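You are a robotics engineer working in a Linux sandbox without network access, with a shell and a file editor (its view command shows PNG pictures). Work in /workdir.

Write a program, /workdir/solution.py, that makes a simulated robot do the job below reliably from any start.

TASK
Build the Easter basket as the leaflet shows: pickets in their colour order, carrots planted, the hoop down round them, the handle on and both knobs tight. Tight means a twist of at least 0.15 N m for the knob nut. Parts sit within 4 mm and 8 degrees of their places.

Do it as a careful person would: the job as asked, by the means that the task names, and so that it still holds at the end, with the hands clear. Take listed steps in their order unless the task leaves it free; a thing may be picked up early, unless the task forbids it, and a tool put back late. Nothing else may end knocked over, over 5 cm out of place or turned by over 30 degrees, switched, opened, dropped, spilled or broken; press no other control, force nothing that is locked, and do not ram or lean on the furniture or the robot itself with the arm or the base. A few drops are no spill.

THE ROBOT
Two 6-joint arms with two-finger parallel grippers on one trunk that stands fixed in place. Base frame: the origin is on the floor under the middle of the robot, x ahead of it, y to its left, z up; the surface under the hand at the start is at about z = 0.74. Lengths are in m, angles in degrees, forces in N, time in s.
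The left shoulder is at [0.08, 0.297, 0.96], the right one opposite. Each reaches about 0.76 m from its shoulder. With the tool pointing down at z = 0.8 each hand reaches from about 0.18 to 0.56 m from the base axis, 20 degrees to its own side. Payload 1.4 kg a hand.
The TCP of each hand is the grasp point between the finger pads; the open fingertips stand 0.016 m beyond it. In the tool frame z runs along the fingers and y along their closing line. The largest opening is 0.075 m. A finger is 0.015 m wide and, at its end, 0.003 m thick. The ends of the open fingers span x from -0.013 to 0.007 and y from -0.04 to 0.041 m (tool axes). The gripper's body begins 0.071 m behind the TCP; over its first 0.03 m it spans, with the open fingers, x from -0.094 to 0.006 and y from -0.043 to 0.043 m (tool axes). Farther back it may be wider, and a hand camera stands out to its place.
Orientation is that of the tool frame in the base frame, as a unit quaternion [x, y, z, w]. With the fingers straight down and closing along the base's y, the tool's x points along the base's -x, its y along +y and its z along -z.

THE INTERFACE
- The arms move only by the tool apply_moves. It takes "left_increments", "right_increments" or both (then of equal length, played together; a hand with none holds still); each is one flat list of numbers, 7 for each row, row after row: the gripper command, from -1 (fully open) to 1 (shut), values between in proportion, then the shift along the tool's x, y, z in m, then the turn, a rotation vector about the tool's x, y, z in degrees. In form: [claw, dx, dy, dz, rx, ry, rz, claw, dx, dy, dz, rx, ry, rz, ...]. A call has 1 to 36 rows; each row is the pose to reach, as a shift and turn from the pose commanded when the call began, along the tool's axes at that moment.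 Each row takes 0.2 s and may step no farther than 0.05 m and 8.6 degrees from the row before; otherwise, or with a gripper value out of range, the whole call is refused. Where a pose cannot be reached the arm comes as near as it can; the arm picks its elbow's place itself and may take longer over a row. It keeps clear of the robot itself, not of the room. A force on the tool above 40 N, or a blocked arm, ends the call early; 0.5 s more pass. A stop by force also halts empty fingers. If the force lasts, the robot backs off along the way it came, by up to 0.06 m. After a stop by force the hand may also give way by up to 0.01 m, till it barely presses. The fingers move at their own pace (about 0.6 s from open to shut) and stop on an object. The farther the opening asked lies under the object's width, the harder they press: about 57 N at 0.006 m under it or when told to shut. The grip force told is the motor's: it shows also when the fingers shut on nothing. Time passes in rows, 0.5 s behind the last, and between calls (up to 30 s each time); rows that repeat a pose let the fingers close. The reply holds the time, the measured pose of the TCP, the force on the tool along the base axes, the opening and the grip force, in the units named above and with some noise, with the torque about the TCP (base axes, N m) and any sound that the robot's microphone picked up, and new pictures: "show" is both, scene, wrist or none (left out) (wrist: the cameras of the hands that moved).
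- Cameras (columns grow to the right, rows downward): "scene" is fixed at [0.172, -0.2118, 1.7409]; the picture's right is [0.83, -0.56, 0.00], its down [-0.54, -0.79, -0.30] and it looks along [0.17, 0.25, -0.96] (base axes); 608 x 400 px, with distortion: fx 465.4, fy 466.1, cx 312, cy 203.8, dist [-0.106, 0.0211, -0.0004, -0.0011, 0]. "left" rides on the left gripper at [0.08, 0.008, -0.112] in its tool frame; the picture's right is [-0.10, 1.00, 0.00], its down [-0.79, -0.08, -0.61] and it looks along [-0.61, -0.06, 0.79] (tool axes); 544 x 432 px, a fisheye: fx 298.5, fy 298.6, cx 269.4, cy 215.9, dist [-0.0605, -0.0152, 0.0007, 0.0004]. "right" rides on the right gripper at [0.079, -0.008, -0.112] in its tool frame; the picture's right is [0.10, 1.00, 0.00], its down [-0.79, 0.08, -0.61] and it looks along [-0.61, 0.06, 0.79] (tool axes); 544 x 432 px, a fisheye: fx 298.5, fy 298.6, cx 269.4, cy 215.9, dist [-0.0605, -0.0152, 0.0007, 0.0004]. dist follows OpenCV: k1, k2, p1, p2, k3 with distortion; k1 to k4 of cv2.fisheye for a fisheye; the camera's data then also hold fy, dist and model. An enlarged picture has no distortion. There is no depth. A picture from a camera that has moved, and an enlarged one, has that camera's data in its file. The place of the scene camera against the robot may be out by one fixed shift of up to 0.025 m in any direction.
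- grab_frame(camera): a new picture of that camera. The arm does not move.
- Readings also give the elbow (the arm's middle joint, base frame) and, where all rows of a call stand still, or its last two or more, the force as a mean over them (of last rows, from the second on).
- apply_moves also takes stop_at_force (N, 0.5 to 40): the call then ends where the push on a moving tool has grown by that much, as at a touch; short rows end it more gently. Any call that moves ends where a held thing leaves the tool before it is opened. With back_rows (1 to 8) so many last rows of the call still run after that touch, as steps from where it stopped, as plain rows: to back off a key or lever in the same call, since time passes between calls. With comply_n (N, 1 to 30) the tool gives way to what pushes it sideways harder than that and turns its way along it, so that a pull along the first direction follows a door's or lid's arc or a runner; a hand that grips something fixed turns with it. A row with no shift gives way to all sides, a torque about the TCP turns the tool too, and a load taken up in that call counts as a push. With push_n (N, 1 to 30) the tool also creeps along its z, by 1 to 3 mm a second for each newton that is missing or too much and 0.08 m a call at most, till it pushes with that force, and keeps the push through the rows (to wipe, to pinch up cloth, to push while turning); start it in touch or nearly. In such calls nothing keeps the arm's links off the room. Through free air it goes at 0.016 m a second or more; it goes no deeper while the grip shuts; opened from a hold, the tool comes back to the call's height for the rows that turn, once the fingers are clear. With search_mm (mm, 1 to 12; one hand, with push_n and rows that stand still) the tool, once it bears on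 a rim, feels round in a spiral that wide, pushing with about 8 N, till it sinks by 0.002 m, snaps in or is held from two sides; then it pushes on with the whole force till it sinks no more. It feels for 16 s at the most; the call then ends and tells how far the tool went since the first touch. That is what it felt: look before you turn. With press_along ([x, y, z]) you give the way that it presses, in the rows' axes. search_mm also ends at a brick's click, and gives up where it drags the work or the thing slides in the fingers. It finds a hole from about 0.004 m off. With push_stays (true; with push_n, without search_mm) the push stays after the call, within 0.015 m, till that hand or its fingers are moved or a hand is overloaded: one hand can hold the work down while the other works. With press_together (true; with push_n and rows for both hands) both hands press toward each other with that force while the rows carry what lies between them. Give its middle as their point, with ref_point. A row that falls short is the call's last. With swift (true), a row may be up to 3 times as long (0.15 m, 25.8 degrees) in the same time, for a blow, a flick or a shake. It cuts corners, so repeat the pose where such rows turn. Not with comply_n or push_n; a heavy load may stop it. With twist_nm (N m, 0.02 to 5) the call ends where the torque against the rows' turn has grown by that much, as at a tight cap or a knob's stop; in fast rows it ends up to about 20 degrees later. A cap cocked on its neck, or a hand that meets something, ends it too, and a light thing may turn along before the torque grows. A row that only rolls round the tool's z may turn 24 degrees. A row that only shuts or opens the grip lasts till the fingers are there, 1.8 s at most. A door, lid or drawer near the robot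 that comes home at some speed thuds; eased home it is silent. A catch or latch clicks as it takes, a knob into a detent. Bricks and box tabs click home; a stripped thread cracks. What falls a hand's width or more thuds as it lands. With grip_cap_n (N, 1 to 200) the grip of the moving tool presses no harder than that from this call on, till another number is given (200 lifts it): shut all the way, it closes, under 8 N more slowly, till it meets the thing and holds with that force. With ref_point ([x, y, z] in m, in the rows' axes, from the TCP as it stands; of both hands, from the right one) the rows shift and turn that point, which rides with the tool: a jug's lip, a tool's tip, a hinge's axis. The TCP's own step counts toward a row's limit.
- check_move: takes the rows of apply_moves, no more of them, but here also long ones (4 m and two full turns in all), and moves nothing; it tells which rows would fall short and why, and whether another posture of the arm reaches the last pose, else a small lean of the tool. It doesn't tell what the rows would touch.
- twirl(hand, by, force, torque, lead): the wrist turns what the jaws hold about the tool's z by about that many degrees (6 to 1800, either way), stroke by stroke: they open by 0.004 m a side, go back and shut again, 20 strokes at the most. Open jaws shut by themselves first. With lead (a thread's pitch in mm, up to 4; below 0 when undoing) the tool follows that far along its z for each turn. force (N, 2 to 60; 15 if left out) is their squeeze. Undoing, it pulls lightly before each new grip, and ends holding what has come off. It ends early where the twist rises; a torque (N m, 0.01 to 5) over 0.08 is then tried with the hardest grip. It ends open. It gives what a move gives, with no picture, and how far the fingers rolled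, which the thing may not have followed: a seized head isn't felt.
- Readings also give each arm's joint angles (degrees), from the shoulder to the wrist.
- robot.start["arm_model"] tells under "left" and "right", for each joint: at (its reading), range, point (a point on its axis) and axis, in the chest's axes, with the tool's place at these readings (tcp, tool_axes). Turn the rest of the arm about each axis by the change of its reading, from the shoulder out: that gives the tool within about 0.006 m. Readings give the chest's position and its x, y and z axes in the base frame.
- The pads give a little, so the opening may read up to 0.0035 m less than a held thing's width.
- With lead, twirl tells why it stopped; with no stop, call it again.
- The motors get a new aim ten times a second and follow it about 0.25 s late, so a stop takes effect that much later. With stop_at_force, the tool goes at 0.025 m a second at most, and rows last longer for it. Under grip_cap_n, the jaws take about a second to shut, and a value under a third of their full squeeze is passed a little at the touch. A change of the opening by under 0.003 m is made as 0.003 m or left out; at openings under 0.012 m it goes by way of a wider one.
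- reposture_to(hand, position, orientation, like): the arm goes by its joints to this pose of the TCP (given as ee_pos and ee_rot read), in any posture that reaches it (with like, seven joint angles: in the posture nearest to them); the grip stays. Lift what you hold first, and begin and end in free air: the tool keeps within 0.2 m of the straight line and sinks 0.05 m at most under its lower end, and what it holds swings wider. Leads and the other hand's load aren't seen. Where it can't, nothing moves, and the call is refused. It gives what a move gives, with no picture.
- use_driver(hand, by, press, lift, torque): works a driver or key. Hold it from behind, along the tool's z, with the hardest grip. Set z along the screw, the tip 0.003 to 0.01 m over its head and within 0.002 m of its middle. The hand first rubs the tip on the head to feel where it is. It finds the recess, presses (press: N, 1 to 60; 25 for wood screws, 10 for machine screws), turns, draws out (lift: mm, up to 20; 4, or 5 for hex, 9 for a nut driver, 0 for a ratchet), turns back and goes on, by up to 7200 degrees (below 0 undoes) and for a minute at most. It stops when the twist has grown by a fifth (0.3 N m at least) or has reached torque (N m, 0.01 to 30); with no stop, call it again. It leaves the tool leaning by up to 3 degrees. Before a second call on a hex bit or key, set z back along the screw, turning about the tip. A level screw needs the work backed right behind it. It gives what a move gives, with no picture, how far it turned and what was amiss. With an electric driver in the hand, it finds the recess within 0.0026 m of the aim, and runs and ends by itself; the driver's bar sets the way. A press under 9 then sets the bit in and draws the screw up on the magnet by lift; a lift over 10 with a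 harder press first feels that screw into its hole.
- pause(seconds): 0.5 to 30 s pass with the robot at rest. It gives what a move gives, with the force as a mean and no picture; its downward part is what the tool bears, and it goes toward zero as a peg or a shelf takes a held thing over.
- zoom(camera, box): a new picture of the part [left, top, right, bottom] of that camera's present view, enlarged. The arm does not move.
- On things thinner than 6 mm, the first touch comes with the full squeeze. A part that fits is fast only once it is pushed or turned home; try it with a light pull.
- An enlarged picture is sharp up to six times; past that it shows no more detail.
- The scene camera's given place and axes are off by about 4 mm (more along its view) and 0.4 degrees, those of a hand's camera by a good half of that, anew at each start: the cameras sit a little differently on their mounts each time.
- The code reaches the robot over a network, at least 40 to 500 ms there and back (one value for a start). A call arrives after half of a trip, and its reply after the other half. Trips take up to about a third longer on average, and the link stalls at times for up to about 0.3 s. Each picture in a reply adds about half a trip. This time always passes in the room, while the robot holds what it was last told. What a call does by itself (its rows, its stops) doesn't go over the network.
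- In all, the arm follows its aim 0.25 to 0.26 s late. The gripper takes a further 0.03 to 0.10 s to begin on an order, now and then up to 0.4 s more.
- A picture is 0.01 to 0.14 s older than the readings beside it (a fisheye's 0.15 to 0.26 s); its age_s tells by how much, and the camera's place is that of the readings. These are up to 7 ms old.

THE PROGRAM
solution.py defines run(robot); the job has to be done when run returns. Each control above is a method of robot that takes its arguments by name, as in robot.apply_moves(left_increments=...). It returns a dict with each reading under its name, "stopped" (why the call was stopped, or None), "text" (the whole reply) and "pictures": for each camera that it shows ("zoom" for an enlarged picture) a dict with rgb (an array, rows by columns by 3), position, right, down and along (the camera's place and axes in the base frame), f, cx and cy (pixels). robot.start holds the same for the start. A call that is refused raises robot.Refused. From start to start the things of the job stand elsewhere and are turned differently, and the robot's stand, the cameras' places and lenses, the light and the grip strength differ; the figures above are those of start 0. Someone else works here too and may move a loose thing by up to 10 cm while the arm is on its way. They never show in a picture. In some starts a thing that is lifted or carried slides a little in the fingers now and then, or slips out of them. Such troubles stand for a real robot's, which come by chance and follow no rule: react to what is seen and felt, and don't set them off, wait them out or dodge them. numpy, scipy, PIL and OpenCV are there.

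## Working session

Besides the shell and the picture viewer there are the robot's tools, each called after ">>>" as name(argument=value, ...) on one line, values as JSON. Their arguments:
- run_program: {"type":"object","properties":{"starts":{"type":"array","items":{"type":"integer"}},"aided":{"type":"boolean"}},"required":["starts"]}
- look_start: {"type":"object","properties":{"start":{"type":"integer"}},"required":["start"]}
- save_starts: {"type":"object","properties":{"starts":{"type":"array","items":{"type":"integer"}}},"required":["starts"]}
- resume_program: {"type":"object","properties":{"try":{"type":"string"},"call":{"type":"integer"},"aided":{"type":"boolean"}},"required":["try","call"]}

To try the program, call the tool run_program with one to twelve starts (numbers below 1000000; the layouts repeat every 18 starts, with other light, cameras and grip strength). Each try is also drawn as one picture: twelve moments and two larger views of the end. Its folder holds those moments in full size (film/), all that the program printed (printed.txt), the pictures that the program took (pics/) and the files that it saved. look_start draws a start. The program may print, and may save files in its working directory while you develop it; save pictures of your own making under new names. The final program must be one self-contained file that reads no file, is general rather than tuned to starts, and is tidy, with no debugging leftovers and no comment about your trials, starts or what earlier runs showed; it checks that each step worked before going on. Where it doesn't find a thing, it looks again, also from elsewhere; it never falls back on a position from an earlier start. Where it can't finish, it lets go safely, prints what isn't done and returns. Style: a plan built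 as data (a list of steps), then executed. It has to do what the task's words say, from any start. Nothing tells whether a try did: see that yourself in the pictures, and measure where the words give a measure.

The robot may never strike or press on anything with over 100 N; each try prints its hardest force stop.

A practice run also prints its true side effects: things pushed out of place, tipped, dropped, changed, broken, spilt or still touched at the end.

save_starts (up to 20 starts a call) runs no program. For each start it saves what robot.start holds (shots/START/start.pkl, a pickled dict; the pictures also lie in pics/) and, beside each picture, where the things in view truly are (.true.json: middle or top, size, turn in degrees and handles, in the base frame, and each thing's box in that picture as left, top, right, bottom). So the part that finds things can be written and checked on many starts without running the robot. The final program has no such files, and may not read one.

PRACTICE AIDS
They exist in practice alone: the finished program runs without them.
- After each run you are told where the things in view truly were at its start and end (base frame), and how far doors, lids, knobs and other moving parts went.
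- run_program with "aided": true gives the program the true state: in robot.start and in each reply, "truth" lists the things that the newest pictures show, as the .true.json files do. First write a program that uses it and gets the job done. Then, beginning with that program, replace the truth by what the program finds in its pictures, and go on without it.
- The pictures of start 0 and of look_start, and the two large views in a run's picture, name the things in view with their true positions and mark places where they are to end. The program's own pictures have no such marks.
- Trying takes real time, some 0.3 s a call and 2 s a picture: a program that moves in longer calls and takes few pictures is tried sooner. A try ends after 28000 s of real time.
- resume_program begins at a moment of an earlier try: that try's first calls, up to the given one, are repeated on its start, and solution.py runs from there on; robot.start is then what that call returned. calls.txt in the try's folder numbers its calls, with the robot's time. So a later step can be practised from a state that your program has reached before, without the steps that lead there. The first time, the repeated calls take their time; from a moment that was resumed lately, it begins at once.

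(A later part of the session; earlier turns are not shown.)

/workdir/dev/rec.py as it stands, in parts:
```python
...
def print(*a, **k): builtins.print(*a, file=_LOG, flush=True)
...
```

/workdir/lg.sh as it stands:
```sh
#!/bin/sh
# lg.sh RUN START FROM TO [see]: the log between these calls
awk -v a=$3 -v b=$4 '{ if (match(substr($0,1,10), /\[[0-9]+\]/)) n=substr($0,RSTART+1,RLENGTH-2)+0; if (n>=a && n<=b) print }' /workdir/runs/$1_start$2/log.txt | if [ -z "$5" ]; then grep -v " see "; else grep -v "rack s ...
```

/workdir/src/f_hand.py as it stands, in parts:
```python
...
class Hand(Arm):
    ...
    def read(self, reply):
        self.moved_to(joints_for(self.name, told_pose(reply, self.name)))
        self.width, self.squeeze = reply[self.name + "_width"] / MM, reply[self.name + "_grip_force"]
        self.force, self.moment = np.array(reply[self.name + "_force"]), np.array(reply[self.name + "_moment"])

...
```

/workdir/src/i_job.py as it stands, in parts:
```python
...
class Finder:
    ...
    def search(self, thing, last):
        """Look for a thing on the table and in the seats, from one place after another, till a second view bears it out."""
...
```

View /workdir/v/a.png

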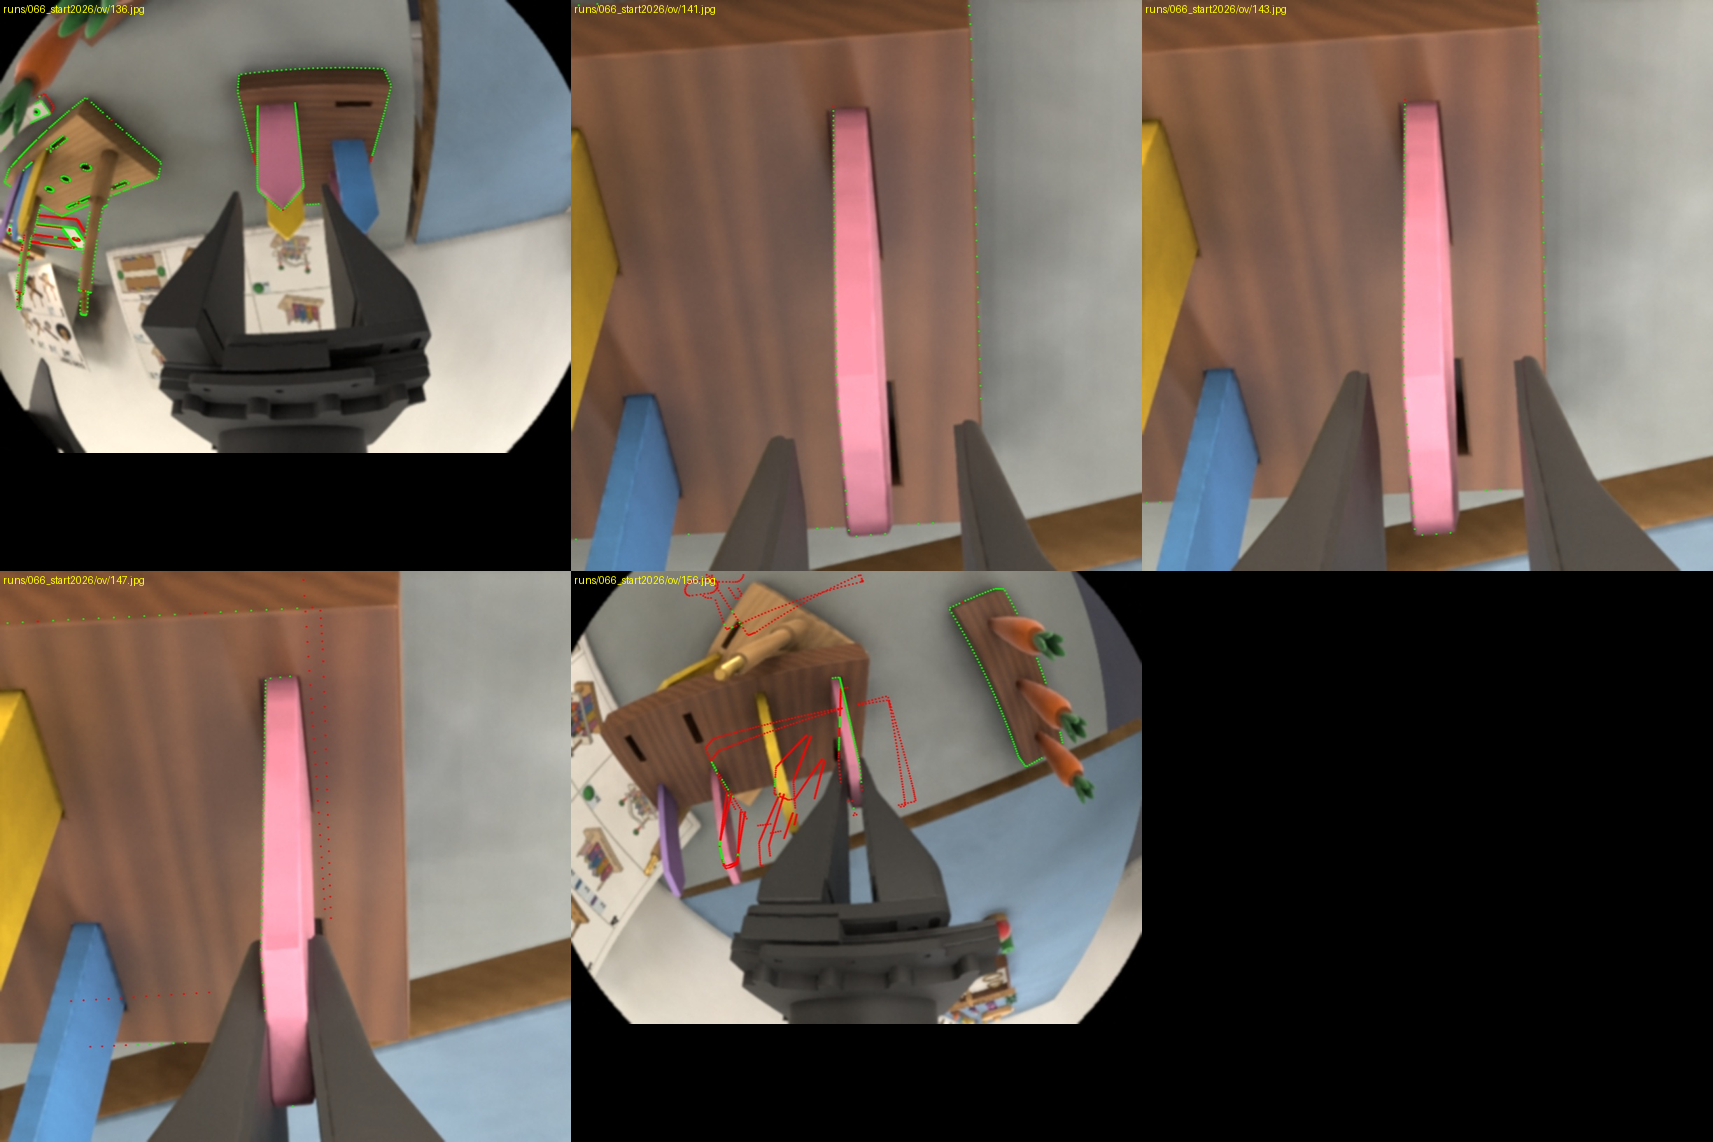

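```bash
cd /workdir; cat > dev/lf.py <<'E'
import re,sys,glob,numpy as np
R={}
for d in sorted(glob.glob('/workdir/runs/04[1-9]*')+glob.glob('/workdir/runs/0[5-9]*')):
    try: L=open(d+'/log.txt').read().split('\n')
    except OSError: continue
    name=None
    for i,l in enumerate(L):
        if l.startswith('== TAKE'): w=l.split(); name=w[4] if w[4]=='picket' else w[3]; g=False
        elif l.startswith('=='): name=None
        elif name and ' grip ' in l and float(l.split()[-1])>4: g=True
        elif name and g and ' glide ' in l:
            m=re.search(r'\[(\d+)\].*err \[(.*?)\] F \[(.*?)\]',l); e=[float(x) for x in m[2].split()]
            sh=[re.search(r'share (\S+)/',x)[1] for x in L[i+1:i+6] if 'see' in x and ('rack' in x)][:2]
            R.setdefault(name,[]).append((e[2],round(np.hypot(*e[:2]),1),float(m[3].split()[2]),d[-13:],m[1],sh)); name=None
for k,v in R.items():
    v.sort(); print(k,len(v),'median',v[len(v)//2][0]); [print('   ',*x) for x in v[:7 if k in('picket','carrot') else 2]]
E
python3 dev/lf.py
```

```text
base 53 median -2.5
    -5.8 3.9 -4.2 049_start1024 29 ['0.97']
    -5.4 3.3 -4.5 /046_start109 80 []
picket 272 median -0.4
    -10.2 9.0 -4.9 066_start2026 145 ['0.00', '0.40']
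    -8.1 2.0 -0.2 064_start1037 138 ['0.98']
    -4.6 9.0 -0.1 s/041_start63 135 ['0.95']
    -3.9 1.6 -2.9 065_start1041 46 ['1.00']
    -3.6 0.5 -1.3 s/041_start57 205 ['1.00']
    -3.3 0.8 -3.1 063_start1036 123 []
    -3.0 1.1 -2.2 064_start1037 47 []
carrot 87 median -0.1
    -3.7 0.8 -1.6 066_start2029 219 ['0.91']
    -3.7 1.6 -1.6 /046_start117 202 ['0.93']
    -2.8 0.4 -3.1 049_start1024 187 ['1.00']
    -2.8 0.5 -1.3 /046_start109 183 ['0.87']
    -2.7 0.6 -1.2 049_start1024 208 ['1.00']
    -2.7 1.1 -1.7 049_start1024 234 ['1.00']
    -2.5 0.4 -2.0 066_start2021 129 ['1.00']
hoop 27 median 0.1
    -3.2 1.2 -1.1 s/045_start54 406 ['0.97']
    -2.7 0.7 -2.2 /046_start110 318 []
handle 22 median -0.3
    -9.3 7.0 -4.8 060_start1031 616 ['0.80', '0.81']
    -1.8 0.7 -2.2 049_start1017 441 ['0.83', '0.88']
knob 30 median 0.3
    -2.9 0.4 -2.2 /046_start111 447 []
    -1.0 0.8 -2.4 /046_start109 486 []
```

```bash
cd /workdir; sed -n 8,70p src/a_geometry.py | grep -A3 "^def " | grep -v '^--' | grep -v '^$' | cut -c1-150 | head -60; ./lg.sh 060 1043 618 623 | cut -c1-150
```

```text
def pose(rotation=None, position=None):
    out = np.eye(4)
    if rotation is not None:
        out[:3, :3] = rotation
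def shift(x=0.0, y=0.0, z=0.0):
    return pose(None, (x, y, z))
def turn(vector):
    return cv2.Rodrigues(np.asarray(vector, float))[0]
def turn_vector(rotation):
    return Rotation.from_matrix(rotation).as_rotvec()
def about(axis, degrees):
    return pose(turn(np.eye(3)["xyz".index(axis)] * degrees * DEG))
def inverse(a):
    return pose(a[:3, :3].T, -a[:3, :3].T @ a[:3, 3])
def carry(a, points):
    return np.asarray(points) @ a[:3, :3].T + a[:3, 3]
def nudged(a, step):
    """The pose a, shifted by step[:3] and turned by step[3:] in its own axes."""
    return a @ pose(turn(step[3:]), step[:3])
def gap(a, b):
    """The step that nudges a into b."""
    d = inverse(a) @ b
    return np.r_[d[:3, 3], turn_vector(d[:3, :3])]
def blend(a, b, part):
    return nudged(a, gap(a, b) * part)
 miss [0.1 -0. 5.9 0.6 0.]
[620] t1043 l travel [0.25 0.45 1.] err [-0.4 -0.7 -0.5 0. -0.4 -0.1] F [-1.3 -1.7 -2.1] w 74.9 0.0
```

```bash
cd /workdir && ls && wc -l src/*.py && cat src/j_hands.py
```

```text
bak
build.sh
dev
lg.sh
mk.sh
pics
runs
sheet.py
shots
solution.py
src
start0
tl.sh
tr.sh
v
   221 src/a_geometry.py
   194 src/b_parts.py
   407 src/c_sight.py
    54 src/d_arm.py
   227 src/e_belief.py
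   242 src/f_hand.py
   194 src/g_cell.py
   180 src/h_plan.py
   228 src/i_job.py
   306 src/j_hands.py
   284 src/k_build.py
    11 src/z_main.py
  2548 total


PRESS = 10.0
SWAY = doubt(0, (3, 0, 0))
TIGHT_TWIST, JOINT_DRAG, TWIST_PER_DEGREE = 0.15, 0.1, 0.01
TIGHT_READING = 1.5 * TIGHT_TWIST + JOINT_DRAG


class Handler(Finder):
    """Takes things and puts them into their seats."""

    def approach(self, hand, thing, grasp, variant, upright=False):
        """Bring the open fingers round a thing, looking on the way; they lean as it does, or else as its seat does."""
        def tool(back):
            return (thing.upright(grasp.at[2, 3]) if upright else thing.pose()) @ variant @ grasp.at @ at_mm(z=-back)

        self.partner(hand).park()
        hand.travel(tool(grasp.approach), grasp.open)
        self.look(hand, thing.parent, thing)
        if np.linalg.norm(gap(tool(0), hand.pose())[:2]) > 3 * MM:
            hand.glide(tool(grasp.approach), free=True)
            self.look(hand, thing.parent, thing)
        hand.glide(tool(18), 4 * MM, free=True)
        self.look_closely(hand, thing.parent, thing)
        if thing.askew and hand.room(hand.body(), tool(0), self.cell.hindrances(thing), floor=TABLE - 3 * MM) < 0:
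            raise Trouble(f"the {thing.name} lies otherwise than it seemed")
        hand.glide(tool(0), 4 * MM)

    def look_closely(self, hand, host, thing):
        self.look(hand, host, thing, marks=thing.corners() if thing.shape.size < SMALL else None)

    def pinch(self, hand, thing, grasp, variant):
        """Shut the fingers on a thing."""
        self.look_closely(hand, thing.parent, thing)
        tool = thing.pose() @ variant @ grasp.at
        if np.linalg.norm(gap(tool, hand.pose())[:3] * (1, 1, 0.6)) > 1.2 * MM:
            hand.glide(tool, 2 * MM)
        hand.grip(grasp.shut)
        if not hand.holds(grasp):
            raise Trouble(f"the fingers missed the {thing.name}")

    def take(self, hand, thing, grasp, variant):
        try:
            self.approach(hand, thing, grasp, variant)
            self.pinch(hand, thing, grasp, variant)
        except Trouble:
            grasp.cost += 0.7 * thing.found
            self.withdraw(hand, grasp)
            raise
        self.hold(hand, thing, grasp, variant)

    def hold(self, hand, thing, grasp, variant):
        """The fingers have closed and centred the thing between them; lift it clear."""
        depth, host = thing.depth(), thing.parent
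        off = gap(variant @ grasp.at, inverse(thing.pose()) @ hand.pose()) * (1, 0, 1, 0, 1, 0) * (not grasp.rough)
        at = inverse(nudged(grasp.at if thing.kind.round else variant @ grasp.at, off))
        thing.put(hand, at, doubt_at(at, (1, 0.2, 1 + grasp.rough), grasp.wobble))
        hand.grasp, hand.failures, thing.fallen = grasp, 0, False
        if host:
            self.jostle(host)
        clear, extra = at_mm(z=depth + 14) @ hand.pose(), 0.0
        for _ in range(3):
            hand.glide(shift(z=extra) @ clear, 3 * MM)
            missing = clear[2, 3] - hand.pose()[2, 3]
            if missing < 7 * MM:
                break
            extra += missing
        self.look_closely(hand, host, thing)

    def feel_for(self, hand, thing):
        """A thing is still in the fingers, but not as it was: measure it there anew."""
        self.rise(hand)
        view, before = self.wide_view(hand), thing.at
        for wider in (4, 16):
            thing.put(hand, before, thing.unrest() * wider + doubt(1, 2))
            if self.cell.measure(view, thing):
                break
        else:
            thing.put(hand, before, thing.unrest())
        thing.found = True

    @staticmethod
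    def jostle(thing, millimetres=0.7):
        """A touch may have shifted what the thing stands on."""
        while thing.parent:
            thing = thing.parent
        thing.loosen(doubt_at(pose(thing.at[:3, :3]), (millimetres, millimetres, 0), (0, 0, 0.6 * millimetres)))

    def let_go(self, hand, grasp):
        """Open, first just enough for a soft thing to come to rest, and draw the fingers back the way they came."""
        hand.ease()
        if hand.opening < grasp.slack:
            hand.grip(grasp.slack)
        hand.grip(grasp.open)
        hand.glide(hand.raised(hand.pose() @ at_mm(z=-grasp.approach), 0), 5 * MM)

    def withdraw(self, hand, grasp):
        """Let go, if the fingers are round anything at all."""
        if hand.room(hand.body(), hand.pose(), self.cell.cloud(hand)) < 12 * MM or hand.opening < grasp.open:
            self.let_go(hand, grasp)

    def lower(self, hand, thing, seat, variant):
        """Bring a held thing over its seat and down past every edge on the way."""
        def tool(height, aim=(0, 0, 0)):
            return at_mm(z=height) @ seat.pose() @ at_mm(*aim[:2]) @ about("z", aim[2]) @ variant @ inverse(thing.at)

        def marks(level):
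            around = block((-25, 25), (-25, 25), (-12 - 70 * seat.over_post, 25))
            return carry(at_mm(z=level) @ seat.pose(), (seat.marks[:, None] + around).reshape(-1, 3) * MM)

        def watch(level):
            for onlooker in filter(None, (witness, hand)):
                self.look(onlooker, seat.host, thing, marks=marks(level))

        hand.travel(tool(seat.hover))
        self.look(hand, seat.host, thing)
        witness = seat.host and self.call_witness(hand, carry(at_mm(z=seat.levels[-1]) @ seat.pose(), seat.marks * MM),
                                                  carry(tool(0), hand_shape(round(hand.width)).skin))
        for level in seat.levels:
            blocked, drift = [], np.zeros(3)
            while len(blocked) < 21:
                aim, anew = seat.next_aim(blocked), len(blocked) % 3 == 0 or len(blocked) == 1
                hand.glide(tool(level + (13 if anew else 8), aim - drift), 3 * MM)
                if anew:
                    watch(level)
                hand.glide(tool(level - 8, aim - drift), 4 * MM)
                self.jostle(seat.host)
                if seat.spin:
                    watch(level)
                miss = seat.miss(thing)
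                if miss.height < max(level - 3.5, seat.release + 1.5):
                    break
                blocked.append(np.array([miss.x, miss.y, miss.turn]))
                drift += np.clip(blocked[-1] - aim, -1, 1) * (0.4, 0.4, 0.4 * (len(seat.marks) > 1))
                thing.loosen(thing.unrest() / 100)
            else:
                hand.glide(tool(seat.hover), 3 * MM)
                raise Trouble(f"the {thing.name} does not go down")
        for push in (3, 4, 6):
            if not seat.spin:
                hand.glide(tool(seat.release - push * (seat.release == 0)), 2 * MM)
            if seat.miss(thing).height < seat.release + seat.leeway:
                return
            thing.loosen(thing.unrest() / 10)
            watch(seat.release)
        hand.glide(tool(seat.hover), 3 * MM)
        raise Trouble(f"the {thing.name} stops short of its seat")

    def place(self, hand, thing, seat, variant):
        self.lower(hand, thing, seat, variant)
        if seat.host:
            self.settle(thing, seat, variant)
        else:
            miss = seat.at @ variant @ inverse(thing.pose())
            at = spun(seat.at @ variant, seat.at[:3, 3], yaw_of(miss))
            at[:2, 3] = thing.pose()[:2, 3]
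            thing.put(None, at, doubt_at(pose(at[:3, :3]), (5, 5, 0.2), (0.05, 0.05, 3)))
        self.let_go(hand, hand.grasp)
        self.look(hand, seat.host, thing)
        if seat.host and not seat.has(thing):
            raise Lost(thing)

    def screw_on(self, hand, nut, seat, variant):
        """Set a nut on its stud and give it a first turn."""
        self.lower(hand, nut, seat, variant)
        self.settle(nut, seat, at_mm(z=seat.release))
        try:
            self.partner(hand).park()
            self.stroke(hand, nut, seat.spin)
        finally:
            self.let_go(hand, hand.grasp)

    def stroke(self, hand, nut, degrees):
        """Turn a gripped nut, pressing down so that the basket stays put. Returns the turn made and the twist felt."""
        start, done, twist = hand.pose(), 0.0, 0.0
        axis = carry(start, carry(inverse(start), nut.middle()) * (1, 0, 1))
        while done < degrees and twist < TIGHT_READING:
            free = (nut.seat.miss(nut).height - 1.5) / PITCH * 360
            step = min(degrees - done, max(free, np.clip((TIGHT_READING + 0.03 - twist) / TWIST_PER_DEGREE, 5, 24)))
            angles = np.r_[np.linspace(done, done + step, int(step / 7) + 2)[1:], [done + step] * 2]
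            hand.sweep([spun(start, axis, a) for a in angles], press=PRESS)
            done, twist = done + step, hand.moment[2]
            nut.at = nut.at @ at_mm(z=-step / 360 * PITCH)
        nut.loosen(doubt((0, 0, 0.15), 0))
        self.jostle(nut, 2.5)
        return done, twist

    def tighten(self, nut, seat):
        """Screw a nut down stroke by stroke, till it resists with the twist that is asked for."""
        ways = [(*plan_touch(self.cell, nut, nut.kind.grasps, spin), spin) for spin in (165, 135, 105, 75, 45)]
        _, hand, grasp, variant, spin = min(ways, key=lambda way: way[0] + 700 / way[-1])
        if not hand:
            raise Trouble("no way to turn the knob nut")
        try:
            self.approach(hand, nut, grasp, variant)
            for _ in range(int(9 * 360 / spin)):
                self.pinch(hand, nut, grasp, variant)
                done, twist = self.stroke(hand, nut, spin)
                if twist >= TIGHT_READING:
                    return
                hand.ease()
                hand.grip(grasp.open)
                self.look_closely(hand, seat.host, nut)
                hand.sweep([nut.pose() @ about("z", -a) @ variant @ grasp.at for a in np.r_[np.arange(done - 15, 0, -15), 0, 0]], swift=True)
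            raise Trouble("the knob nut does not get tight")
        finally:
            self.withdraw(hand, grasp)

    def overhang(self, picket):
        """How far (mm) the tip of a planted picket may lie outward of upright."""
        place, spread = self.cell.belief.expect(self.base, picket)
        tip = at_mm(z=PICKET_LENGTH)
        sideways = seen_from(tip)[1]
        return (abs((place @ tip)[1, 3]) + 2 * np.sqrt(sideways @ spread @ sideways)) / MM - ROW_Y

    def straighten(self, thing):
        """Set a planted thing upright: a carrot by a light pinch, a picket by a push with the outer one of the open fingers."""
        seat, soft = thing.seat, thing in self.carrots
        _, hand, grasp, variant = plan_touch(self.cell, thing, CARROT_TOP_GRASPS if soft else [g for g in thing.kind.grasps if not g.rough])
        if hand:
            inward = at_mm(y=-np.sign(seat.at[1, 3]) * ((grasp.open - grasp.width) / 2 + 0.5))
            try:
                self.approach(hand, thing, grasp, variant, upright=True)
                for _ in range(1 + soft):
                    with contextlib.suppress(Stopped):
                        if soft:
                            hand.grip(grasp.shut)
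                        hand.glide(seat.pose() @ inward @ variant @ grasp.at, 1.5 * MM)
            finally:
                self.withdraw(hand, grasp)
            self.settle(thing, seat)
            thing.loosen(SWAY)
            self.look_closely(hand, seat.host, thing)

    def stand_up(self, carrot, seat):
        """Straighten a carrot that has tipped in its hole; returns whether it had."""
        tipped = seat.miss(carrot).lean > 3.5 or not seat.has(carrot)
        if tipped:
            self.straighten(carrot)
        return tipped

    def swing_out(self, handle):
        """Hook the foot of the handle that is nearer to the robot, and swing it outward. Returns whether there was room."""
        now, room = handle.pose(), table_room(self.cell, handle)
        end, side = np.where(now[0, :2] > 0, -1, 1)
        for angle in (24, 18, 12):
            goal = Seat(None, spun(now, carry(now, (-end * POST_X * MM, 0, 0)), end * side * angle), lift=0)
            leading = carry(goal.at, np.linspace((0, -side * 9, 0), (end * 92, -side * 9, 0), 8) * MM)
            moves = room[cell_of(leading)].min() > 6 * MM and plan_moves(self.cell, handle, goal, hooks=handle_hooks(end, side))[1]
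            if moves:
                _, hand, hook, variant = moves[0]
                try:
                    self.approach(hand, handle, hook, variant)
                    hand.glide(goal.at @ hook.at @ at_mm(z=3), 4 * MM)
                    handle.put(None, goal.at, 2 * handle.unrest())
                finally:
                    self.withdraw(hand, hook)
                self.look(hand, handle)
                return True
        return False

    def stops(self, thing, goal, margin=18 * MM, count=60):
        """Where the thing might be put down on its way, to be taken anew."""
        seats = [seat for seat in self.free_seats(thing) if seat is not goal and seat is not thing.seat]
        room, rng = table_room(self.cell, thing), np.random.default_rng(0)
        for rest in thing.kind.rests[thing in self.pickets + self.carrots:]:
            poses, left = resting_places(room, thing.kind, rest, 5, range(0, 360, 30))
            seats += [Seat(None, at) for at in rng.permutation(poses[left > margin])[:count]]
        return seats

    def spare_place(self, thing):
        """Where a thing can be put aside: in its rack, or else nearby on the table, and clear of what has fallen."""
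        def drawback(seat):
            fallen = [t for t in self.cell.things if t.fallen and t is not thing]
            apart = [np.linalg.norm((seat.pose()[:3, 3] - t.middle())[:2]) for t in [thing] + fallen]
            return apart[0] - bool(seat.host) + 2 * (seat in self.goals) + 40 * max(0.1 - min(apart[1:], default=1), 0)

        for margin, count in ((18 * MM, 60), (6 * MM, 300)):
            for seat in sorted(self.stops(thing, None, margin, count), key=drawback):
                if plan_moves(self.cell, thing, seat)[1]:
                    return seat
        raise Trouble(f"no room for the {thing.name}")

    def moves_for(self, thing, goal):
        cost, moves = plan_moves(self.cell, thing, goal)
        if cost < 12 + 2 * (thing.parent in self.hands) or moves and thing is self.base:
            return cost, moves
        return plan_moves(self.cell, thing, goal, self.stops(thing, goal))

    def bring(self, thing, goal, finish):
        """Take the thing and carry it to its goal, by way of stops if need be; `finish` puts it there."""
        for _ in range(8):
            moves = self.moves_for(thing, goal)[1]
            if not moves:
                raise Trouble(f"no way to bring the {thing.name}")
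            seat, hand, grasp, variant = moves[thing.parent in self.hands]
            if thing.parent is not hand:
                self.take(hand, thing, grasp, variant)
            elif seat is goal:
                hand.failures += 1
                return finish(hand, thing, seat, variant)
            else:
                seat.failures += 1
                self.place(hand, thing, seat, variant)
                seat.failures -= 1
        raise Trouble(f"the {thing.name} does not get to its place")
```

```bash
cd /workdir && cat src/f_hand.py
```

```text
# ---------------------------------------------------------------- moving

class Trouble(Exception):
    """A step did not go as meant; it may be tried again."""


class Stopped(Trouble):
    """The robot ended a move early."""


class Cornered(Stopped):
    """The arm has come up against the robot's own body."""


def told_pose(reply, hand):
    return pose(Rotation.from_quat(reply[hand + "_ee_rot"]).as_matrix(), reply[hand + "_ee_pos"])


class Hand(Arm):
    """An arm with its gripper, led so that the friction of its joints is made up for."""

    FRICTION = np.array([0.25, 0.33, 0.48, 0.55, 0.49, 0.39])
    FRICTION_PER_LOAD = np.array([0, 0.06, 0, 0, 0, 0])
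    STIFFNESS = np.array([80, 80, 80, 10, 10, 10]) * DEG

    def __init__(self, cell, name, reply):
        super().__init__(cell.belief, name, joints_for(name, told_pose(reply, name)))
        self.cell, self.aim, self.opening = cell, told_pose(reply, name), 75.0
        self.lead = np.array([-self.FRICTION, self.FRICTION]) + (0, -0.05, -0.15, 0, 0, 0)
        self.side = 1 if name == "left" else -1
        self.grasp, self.failures = None, 0
        self.read(reply)

    def read(self, reply):
        self.moved_to(joints_for(self.name, told_pose(reply, self.name)))
        self.width, self.squeeze = reply[self.name + "_width"] / MM, reply[self.name + "_grip_force"]
        self.force, self.moment = np.array(reply[self.name + "_force"]), np.array(reply[self.name + "_moment"])

    def held(self):
        return next((t for t in self.cell.things if t.parent is self), None)

    def holds(self, grasp):
        return grasp.holding[0] < self.width < grasp.holding[1] and self.squeeze > 4

    def body(self, opening=None):
        parts = [(hand_shape(round(self.width if opening is None else opening)), np.eye(4))]
        return Body(parts + [(t.shape, inverse(self.pose()) @ t.pose()) for t in self.cell.riders(self)])

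    def skin(self):
        """Points on the hand and round the forearm."""
        elbow, wrist = (frame[:3, 3] for frame in links(self.name, self.q)[2:4])
        forearm = np.linspace(elbow, wrist, 8)[:, None] + block((-1, 1), (-1, 1), (-1, 1)) * 25 * MM
        return np.vstack([carry(self.pose(), hand_shape(round(self.width)).skin), *forearm])

    def slack(self, tools):
        """Degrees left to the nearest joint limit at these true poses."""
        offset, footing = self.error.reshape(-1, 6)[[0, 4]] * self.spread[[0, 4]]
        return slack_of(joints_for(self.name, shift(*-footing[:3]) @ tools) - offset)

    def room(self, body, tool, cloud, enough=30 * MM, floor=TABLE):
        """How far the hand at that pose, and the end of its forearm, stay from the cloud and the table.

        The robot guards its trunk by the motors' readings, so the pose that these would tell must be clear of it, too.
        """
        frames = links(self.name, joints_for(self.name, tool))
        forearm = np.linspace(frames[3][:3, 3], frames[2][:3, 3], 6)[:3]
        near = cloud[cloud[:, 2] > forearm[:, 2].min() - 40 * MM - enough]
        apart = np.linalg.norm(near[:, None] - forearm, axis=-1).min(initial=1.0)
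        rooms = [body.clearance(tool, cloud, enough, floor), apart - 40 * MM]
        if tool[0, 3] < 0.33:
            rooms.append(body.clearance(tool_at(self.name, self.reading_for(tool)), self.cell.trunk.shape.skin, enough, -1))
        return min(rooms)

    def burden(self):
        """Where in tool axes the weight of what is held acts, and that weight."""
        solids = [(solid.weight, carry(inverse(self.pose()) @ t.pose(), solid.middle))
                  for t in self.cell.riders(self) for solid in t.shape.solids]
        total = sum(weight for weight, _ in solids)
        return sum((weight / total * at for weight, at in solids), np.zeros(3)), total

    def aims(self, path, press):
        """The commands that bring the joints through these readings, and the way each joint goes last."""
        self.load = middle, weight = self.burden()
        rest, way, aims = self.q.copy(), np.zeros(6), []
        for q, down in zip(path, np.broadcast_to(press, len(path))):
            moves = abs(q - rest) > 0.025
            way, rest = np.where(moves, np.sign(q - rest), way), np.where(moves, q, rest)
            load = np.r_[0, 0, weight - down, np.cross(tool_at(self.name, q)[:3, :3] @ middle, (0, 0, weight))]
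            strain = levers(self.name, q) @ load / self.STIFFNESS
            friction = (self.lead[1] - self.lead[0]) / 2 + self.FRICTION_PER_LOAD * abs(self.weight_on_joints(q))
            aims.append(tool_at(self.name, rest + strain + self.lead.mean(0) + way * friction))
        return aims, way

    def send(self, aims, opening=None, **options):
        """Command these poses, one row each."""
        todo, self.opening = list(aims), self.opening if opening is None else opening
        longest = np.array([0.048, 8.3 * DEG]) * (3 if options.get("swift") else 1)
        while todo:
            rows, last = [], np.zeros(6)
            while todo and len(rows) < 36 * 7 and np.linalg.norm(last[3:]) < 179 * DEG - longest[1]:
                step = gap(self.aim, todo[0])
                size = max(*np.linalg.norm((step - last).reshape(2, 3), axis=1) / longest, 1)
                last = last + (step - last) / size
                todo = todo if size > 1 else todo[1:]
                rows += [1 - self.opening / 37.5, *last[:3], *last[3:] / DEG]
            reply = self.cell.call("apply_moves", **{self.name + "_increments": [float(v) for v in rows]}, **options)
            self.aim = nudged(self.aim, last)
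            behind = np.linalg.norm(gap(self.aim, tool_at(self.name, self.q)).reshape(2, 3), axis=1)
            if reply["stopped"] or "short" in reply["text"] or (behind > (70 * MM, 15 * DEG)).any():
                self.aim = tool_at(self.name, self.q)
                if "commanded pose is now" not in reply["text"]:
                    self.begin_anew()
                reason = Cornered if "robot's body" in reply["text"] else Stopped
                raise reason(f"the {self.name} arm stopped: {reply['stopped'] or 'it fell short'}")

    def begin_anew(self):
        """Make the present pose the commanded one."""
        turned = Rotation.from_matrix(self.aim[:3, :3]).as_quat()
        self.cell.call("reposture_to", hand=self.name, position=self.aim[:3, 3].tolist(), orientation=turned.tolist())

    def sidestep(self):
        """Get a little away from the robot's own body, to the side that has the most room."""
        body, cloud = self.body(), self.cell.cloud(self)
        steps = [shift(*unit(np.array(way)) * 10 * MM) for way in itertools.product((0, 1), (-1, 0, 1), (0, 1)) if any(way)]
        for step in sorted(steps, key=lambda step: -self.room(body, step @ self.pose(), cloud)):
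            with contextlib.suppress(Cornered):
                return self.send([step @ self.aim])

    def follow(self, path, opening=None, free=False, press=0.0, **options):
        """Go through these joint readings, pressing down with a force; in free air, learn from what is missing at the end."""
        if slack_of(np.array(path)).min() < min(-2, slack_of(self.q) - 0.5):
            raise Trouble("out of reach")
        (aims, way), moved = self.aims(path, press), abs(path[-1] - self.q) > 0.5
        try:
            self.send(aims, opening, **options)
        except Cornered:
            self.sidestep()
            raise
        if abs(path[-1] - self.q).max() > 8:
            self.ease()
            raise Stopped(f"the {self.name} arm is held back")
        if free:
            self.lead += np.clip(path[-1] - self.q, -0.4, 0.4) * moved * np.where([way < 0, way > 0], 0.3, 0.1)

    def line(self, target, stride):
        """Joint readings along a straight line to a true pose, that far apart."""
        start = self.pose()
        step = gap(start, target)
        n = int(max(np.linalg.norm(step[:3]), np.linalg.norm(step[3:]) * 0.15) / stride) + 1
        play = np.clip(self.play + (self.reading_for(target, self.play) - self.q) / 0.15, -1, 1)
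        return [self.reading_for(blend(start, target, k / n), play) for k in range(1, n + 1)]

    def sweep(self, tools, **options):
        """Go through these true poses, one to a row."""
        path, play = [self.q], self.play
        for tool in tools:
            play = np.clip(play + (self.reading_for(tool, play) - path[-1]) / 0.15, -1, 1)
            path.append(self.reading_for(tool, play))
        self.follow(path[1:], **options)

    def glide(self, target, stride=6 * MM, free=False, **options):
        self.follow(self.line(target, stride), free=free, **options)

    def grip(self, opening, **options):
        self.send([self.aim], opening, **options)

    def ease(self):
        """Stop pressing on whatever is touched."""
        self.follow([self.q])

    def raised(self, tool, height):
        """That much higher, with the fingers swung outward or inward as far as the reach asks."""
        out = unit((tool[:3, 3] - SHOULDER_AT[self.name]) * (1, 1, 0))
        tools = np.array([pose(turn(np.cross(out, (0, 0, a * DEG))) @ tool[:3, :3], tool[:3, 3] + (0, 0, height))
                          for a in sorted(range(-30, 70, 2), key=abs)])
        slack = self.slack(tools)
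        return tools[np.argmax(slack >= min(3, slack.max()))]

    def detours(self, target):
        """Lists of poses by which the hand might get to the target, the plainest first."""
        start, rng = self.pose(), np.random.default_rng(0)
        ends = sorted((start[2, 3], target[2, 3]))
        yield [target]
        for top in (ends[0] + 0.03, ends[0] + 0.06, *(ends[1] + np.array([0.02, 0.04, 0.07, 0.1, 0.13, 0.16, 0.2]))):
            up, down = ([self.raised(end, h) for h in np.linspace(0, top - end[2, 3], int((top - end[2, 3]) / 0.03) + 2)[1:]]
                        if top > end[2, 3] else [] for end in (start, target))
            yield up + down[::-1] + [target]
        for _ in range(150):
            up, down = ([self.raised(shift(*aside * part) @ end, rise * part) for part in (0.3, 1)]
                        for end, aside, rise in zip((start, target), rng.normal(size=(2, 2)) * 0.04, rng.uniform(0.03, 0.2, 2)))
            yield up + down[::-1] + [target]

    def level_ways(self, target):
        """The detours that keep the held thing upright, in steps so short that it stays so between them."""
        for vias in self.detours(target):
            if all(lean_of(via @ self.held().at) < 2.5 for via in vias):
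                yield [blend(a, b, k / 12) for a, b in zip([self.pose()] + vias, vias) for k in range(1, 13)]

    def route(self, target, opening=None):
        """Joint readings, one to a row, of a way to the target that keeps clear of everything; slow for the laden base."""
        body, cloud, laden = self.body(max(self.width, opening or 0)), self.cell.cloud(self), len(self.cell.riders(self)) > 1
        ends = [(end[:3, 3], self.room(body, end, cloud)) for end in (self.pose(), target)]
        swing = max(0.12, np.linalg.norm(body.corners[body.corners[:, 2] > -0.05], axis=1).max())

        def rows(widening, vias):
            path, here = [], self.q
            for via in vias:
                there, part = self.reading_for(via), 0.0
                if slack_of(there) < -1.5:
                    return None
                sweep = np.linalg.norm(gap(tool_at(self.name, here), tool_at(self.name, there)).reshape(2, 3), axis=1) @ (1, swing)
                while part < 1:
                    tool = self.truly(here + (there - here) * part, self.play)
                    room = self.room(body, tool, cloud, 50 * MM)
                    if room < min(14 * MM, *(min(0.7 * c, c) - MM + widening * np.linalg.norm(tool[:3, 3] - p) for p, c in ends)):
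                        return None
                    stride = 5 * MM if laden else max(0.8 * room, 6 * MM)
                    part = min(1, part + min(stride / (sweep + 1e-6), 7 / (abs(there - here).max() + 1e-6)))
                    path.append(here + (there - here) * part)
                here = there
            return path

        ways = (rows(widening, vias) for widening in (0.15, 0.07, 0.02) for vias in self.detours(target))
        if laden:
            ways = itertools.chain((rows(0.07, vias) for vias in self.level_ways(target)), ways)
        path = next(filter(None, ways), None)
        if path is None:
            raise Trouble("no free way")
        return path

    def travel(self, target, opening=None):
        if opening is not None and opening < self.width - 20:
            self.grip(opening)
        path = self.route(target, opening)
        self.follow(path + path[-1:], opening, free=True)

    def park(self):
        rest = shift(0.25, 0.45 * self.side, 1.0) @ grasp_frame(30 * self.side)
        if np.linalg.norm(gap(self.pose(), rest)[:3]) > 0.05:
            self.travel(rest)
```

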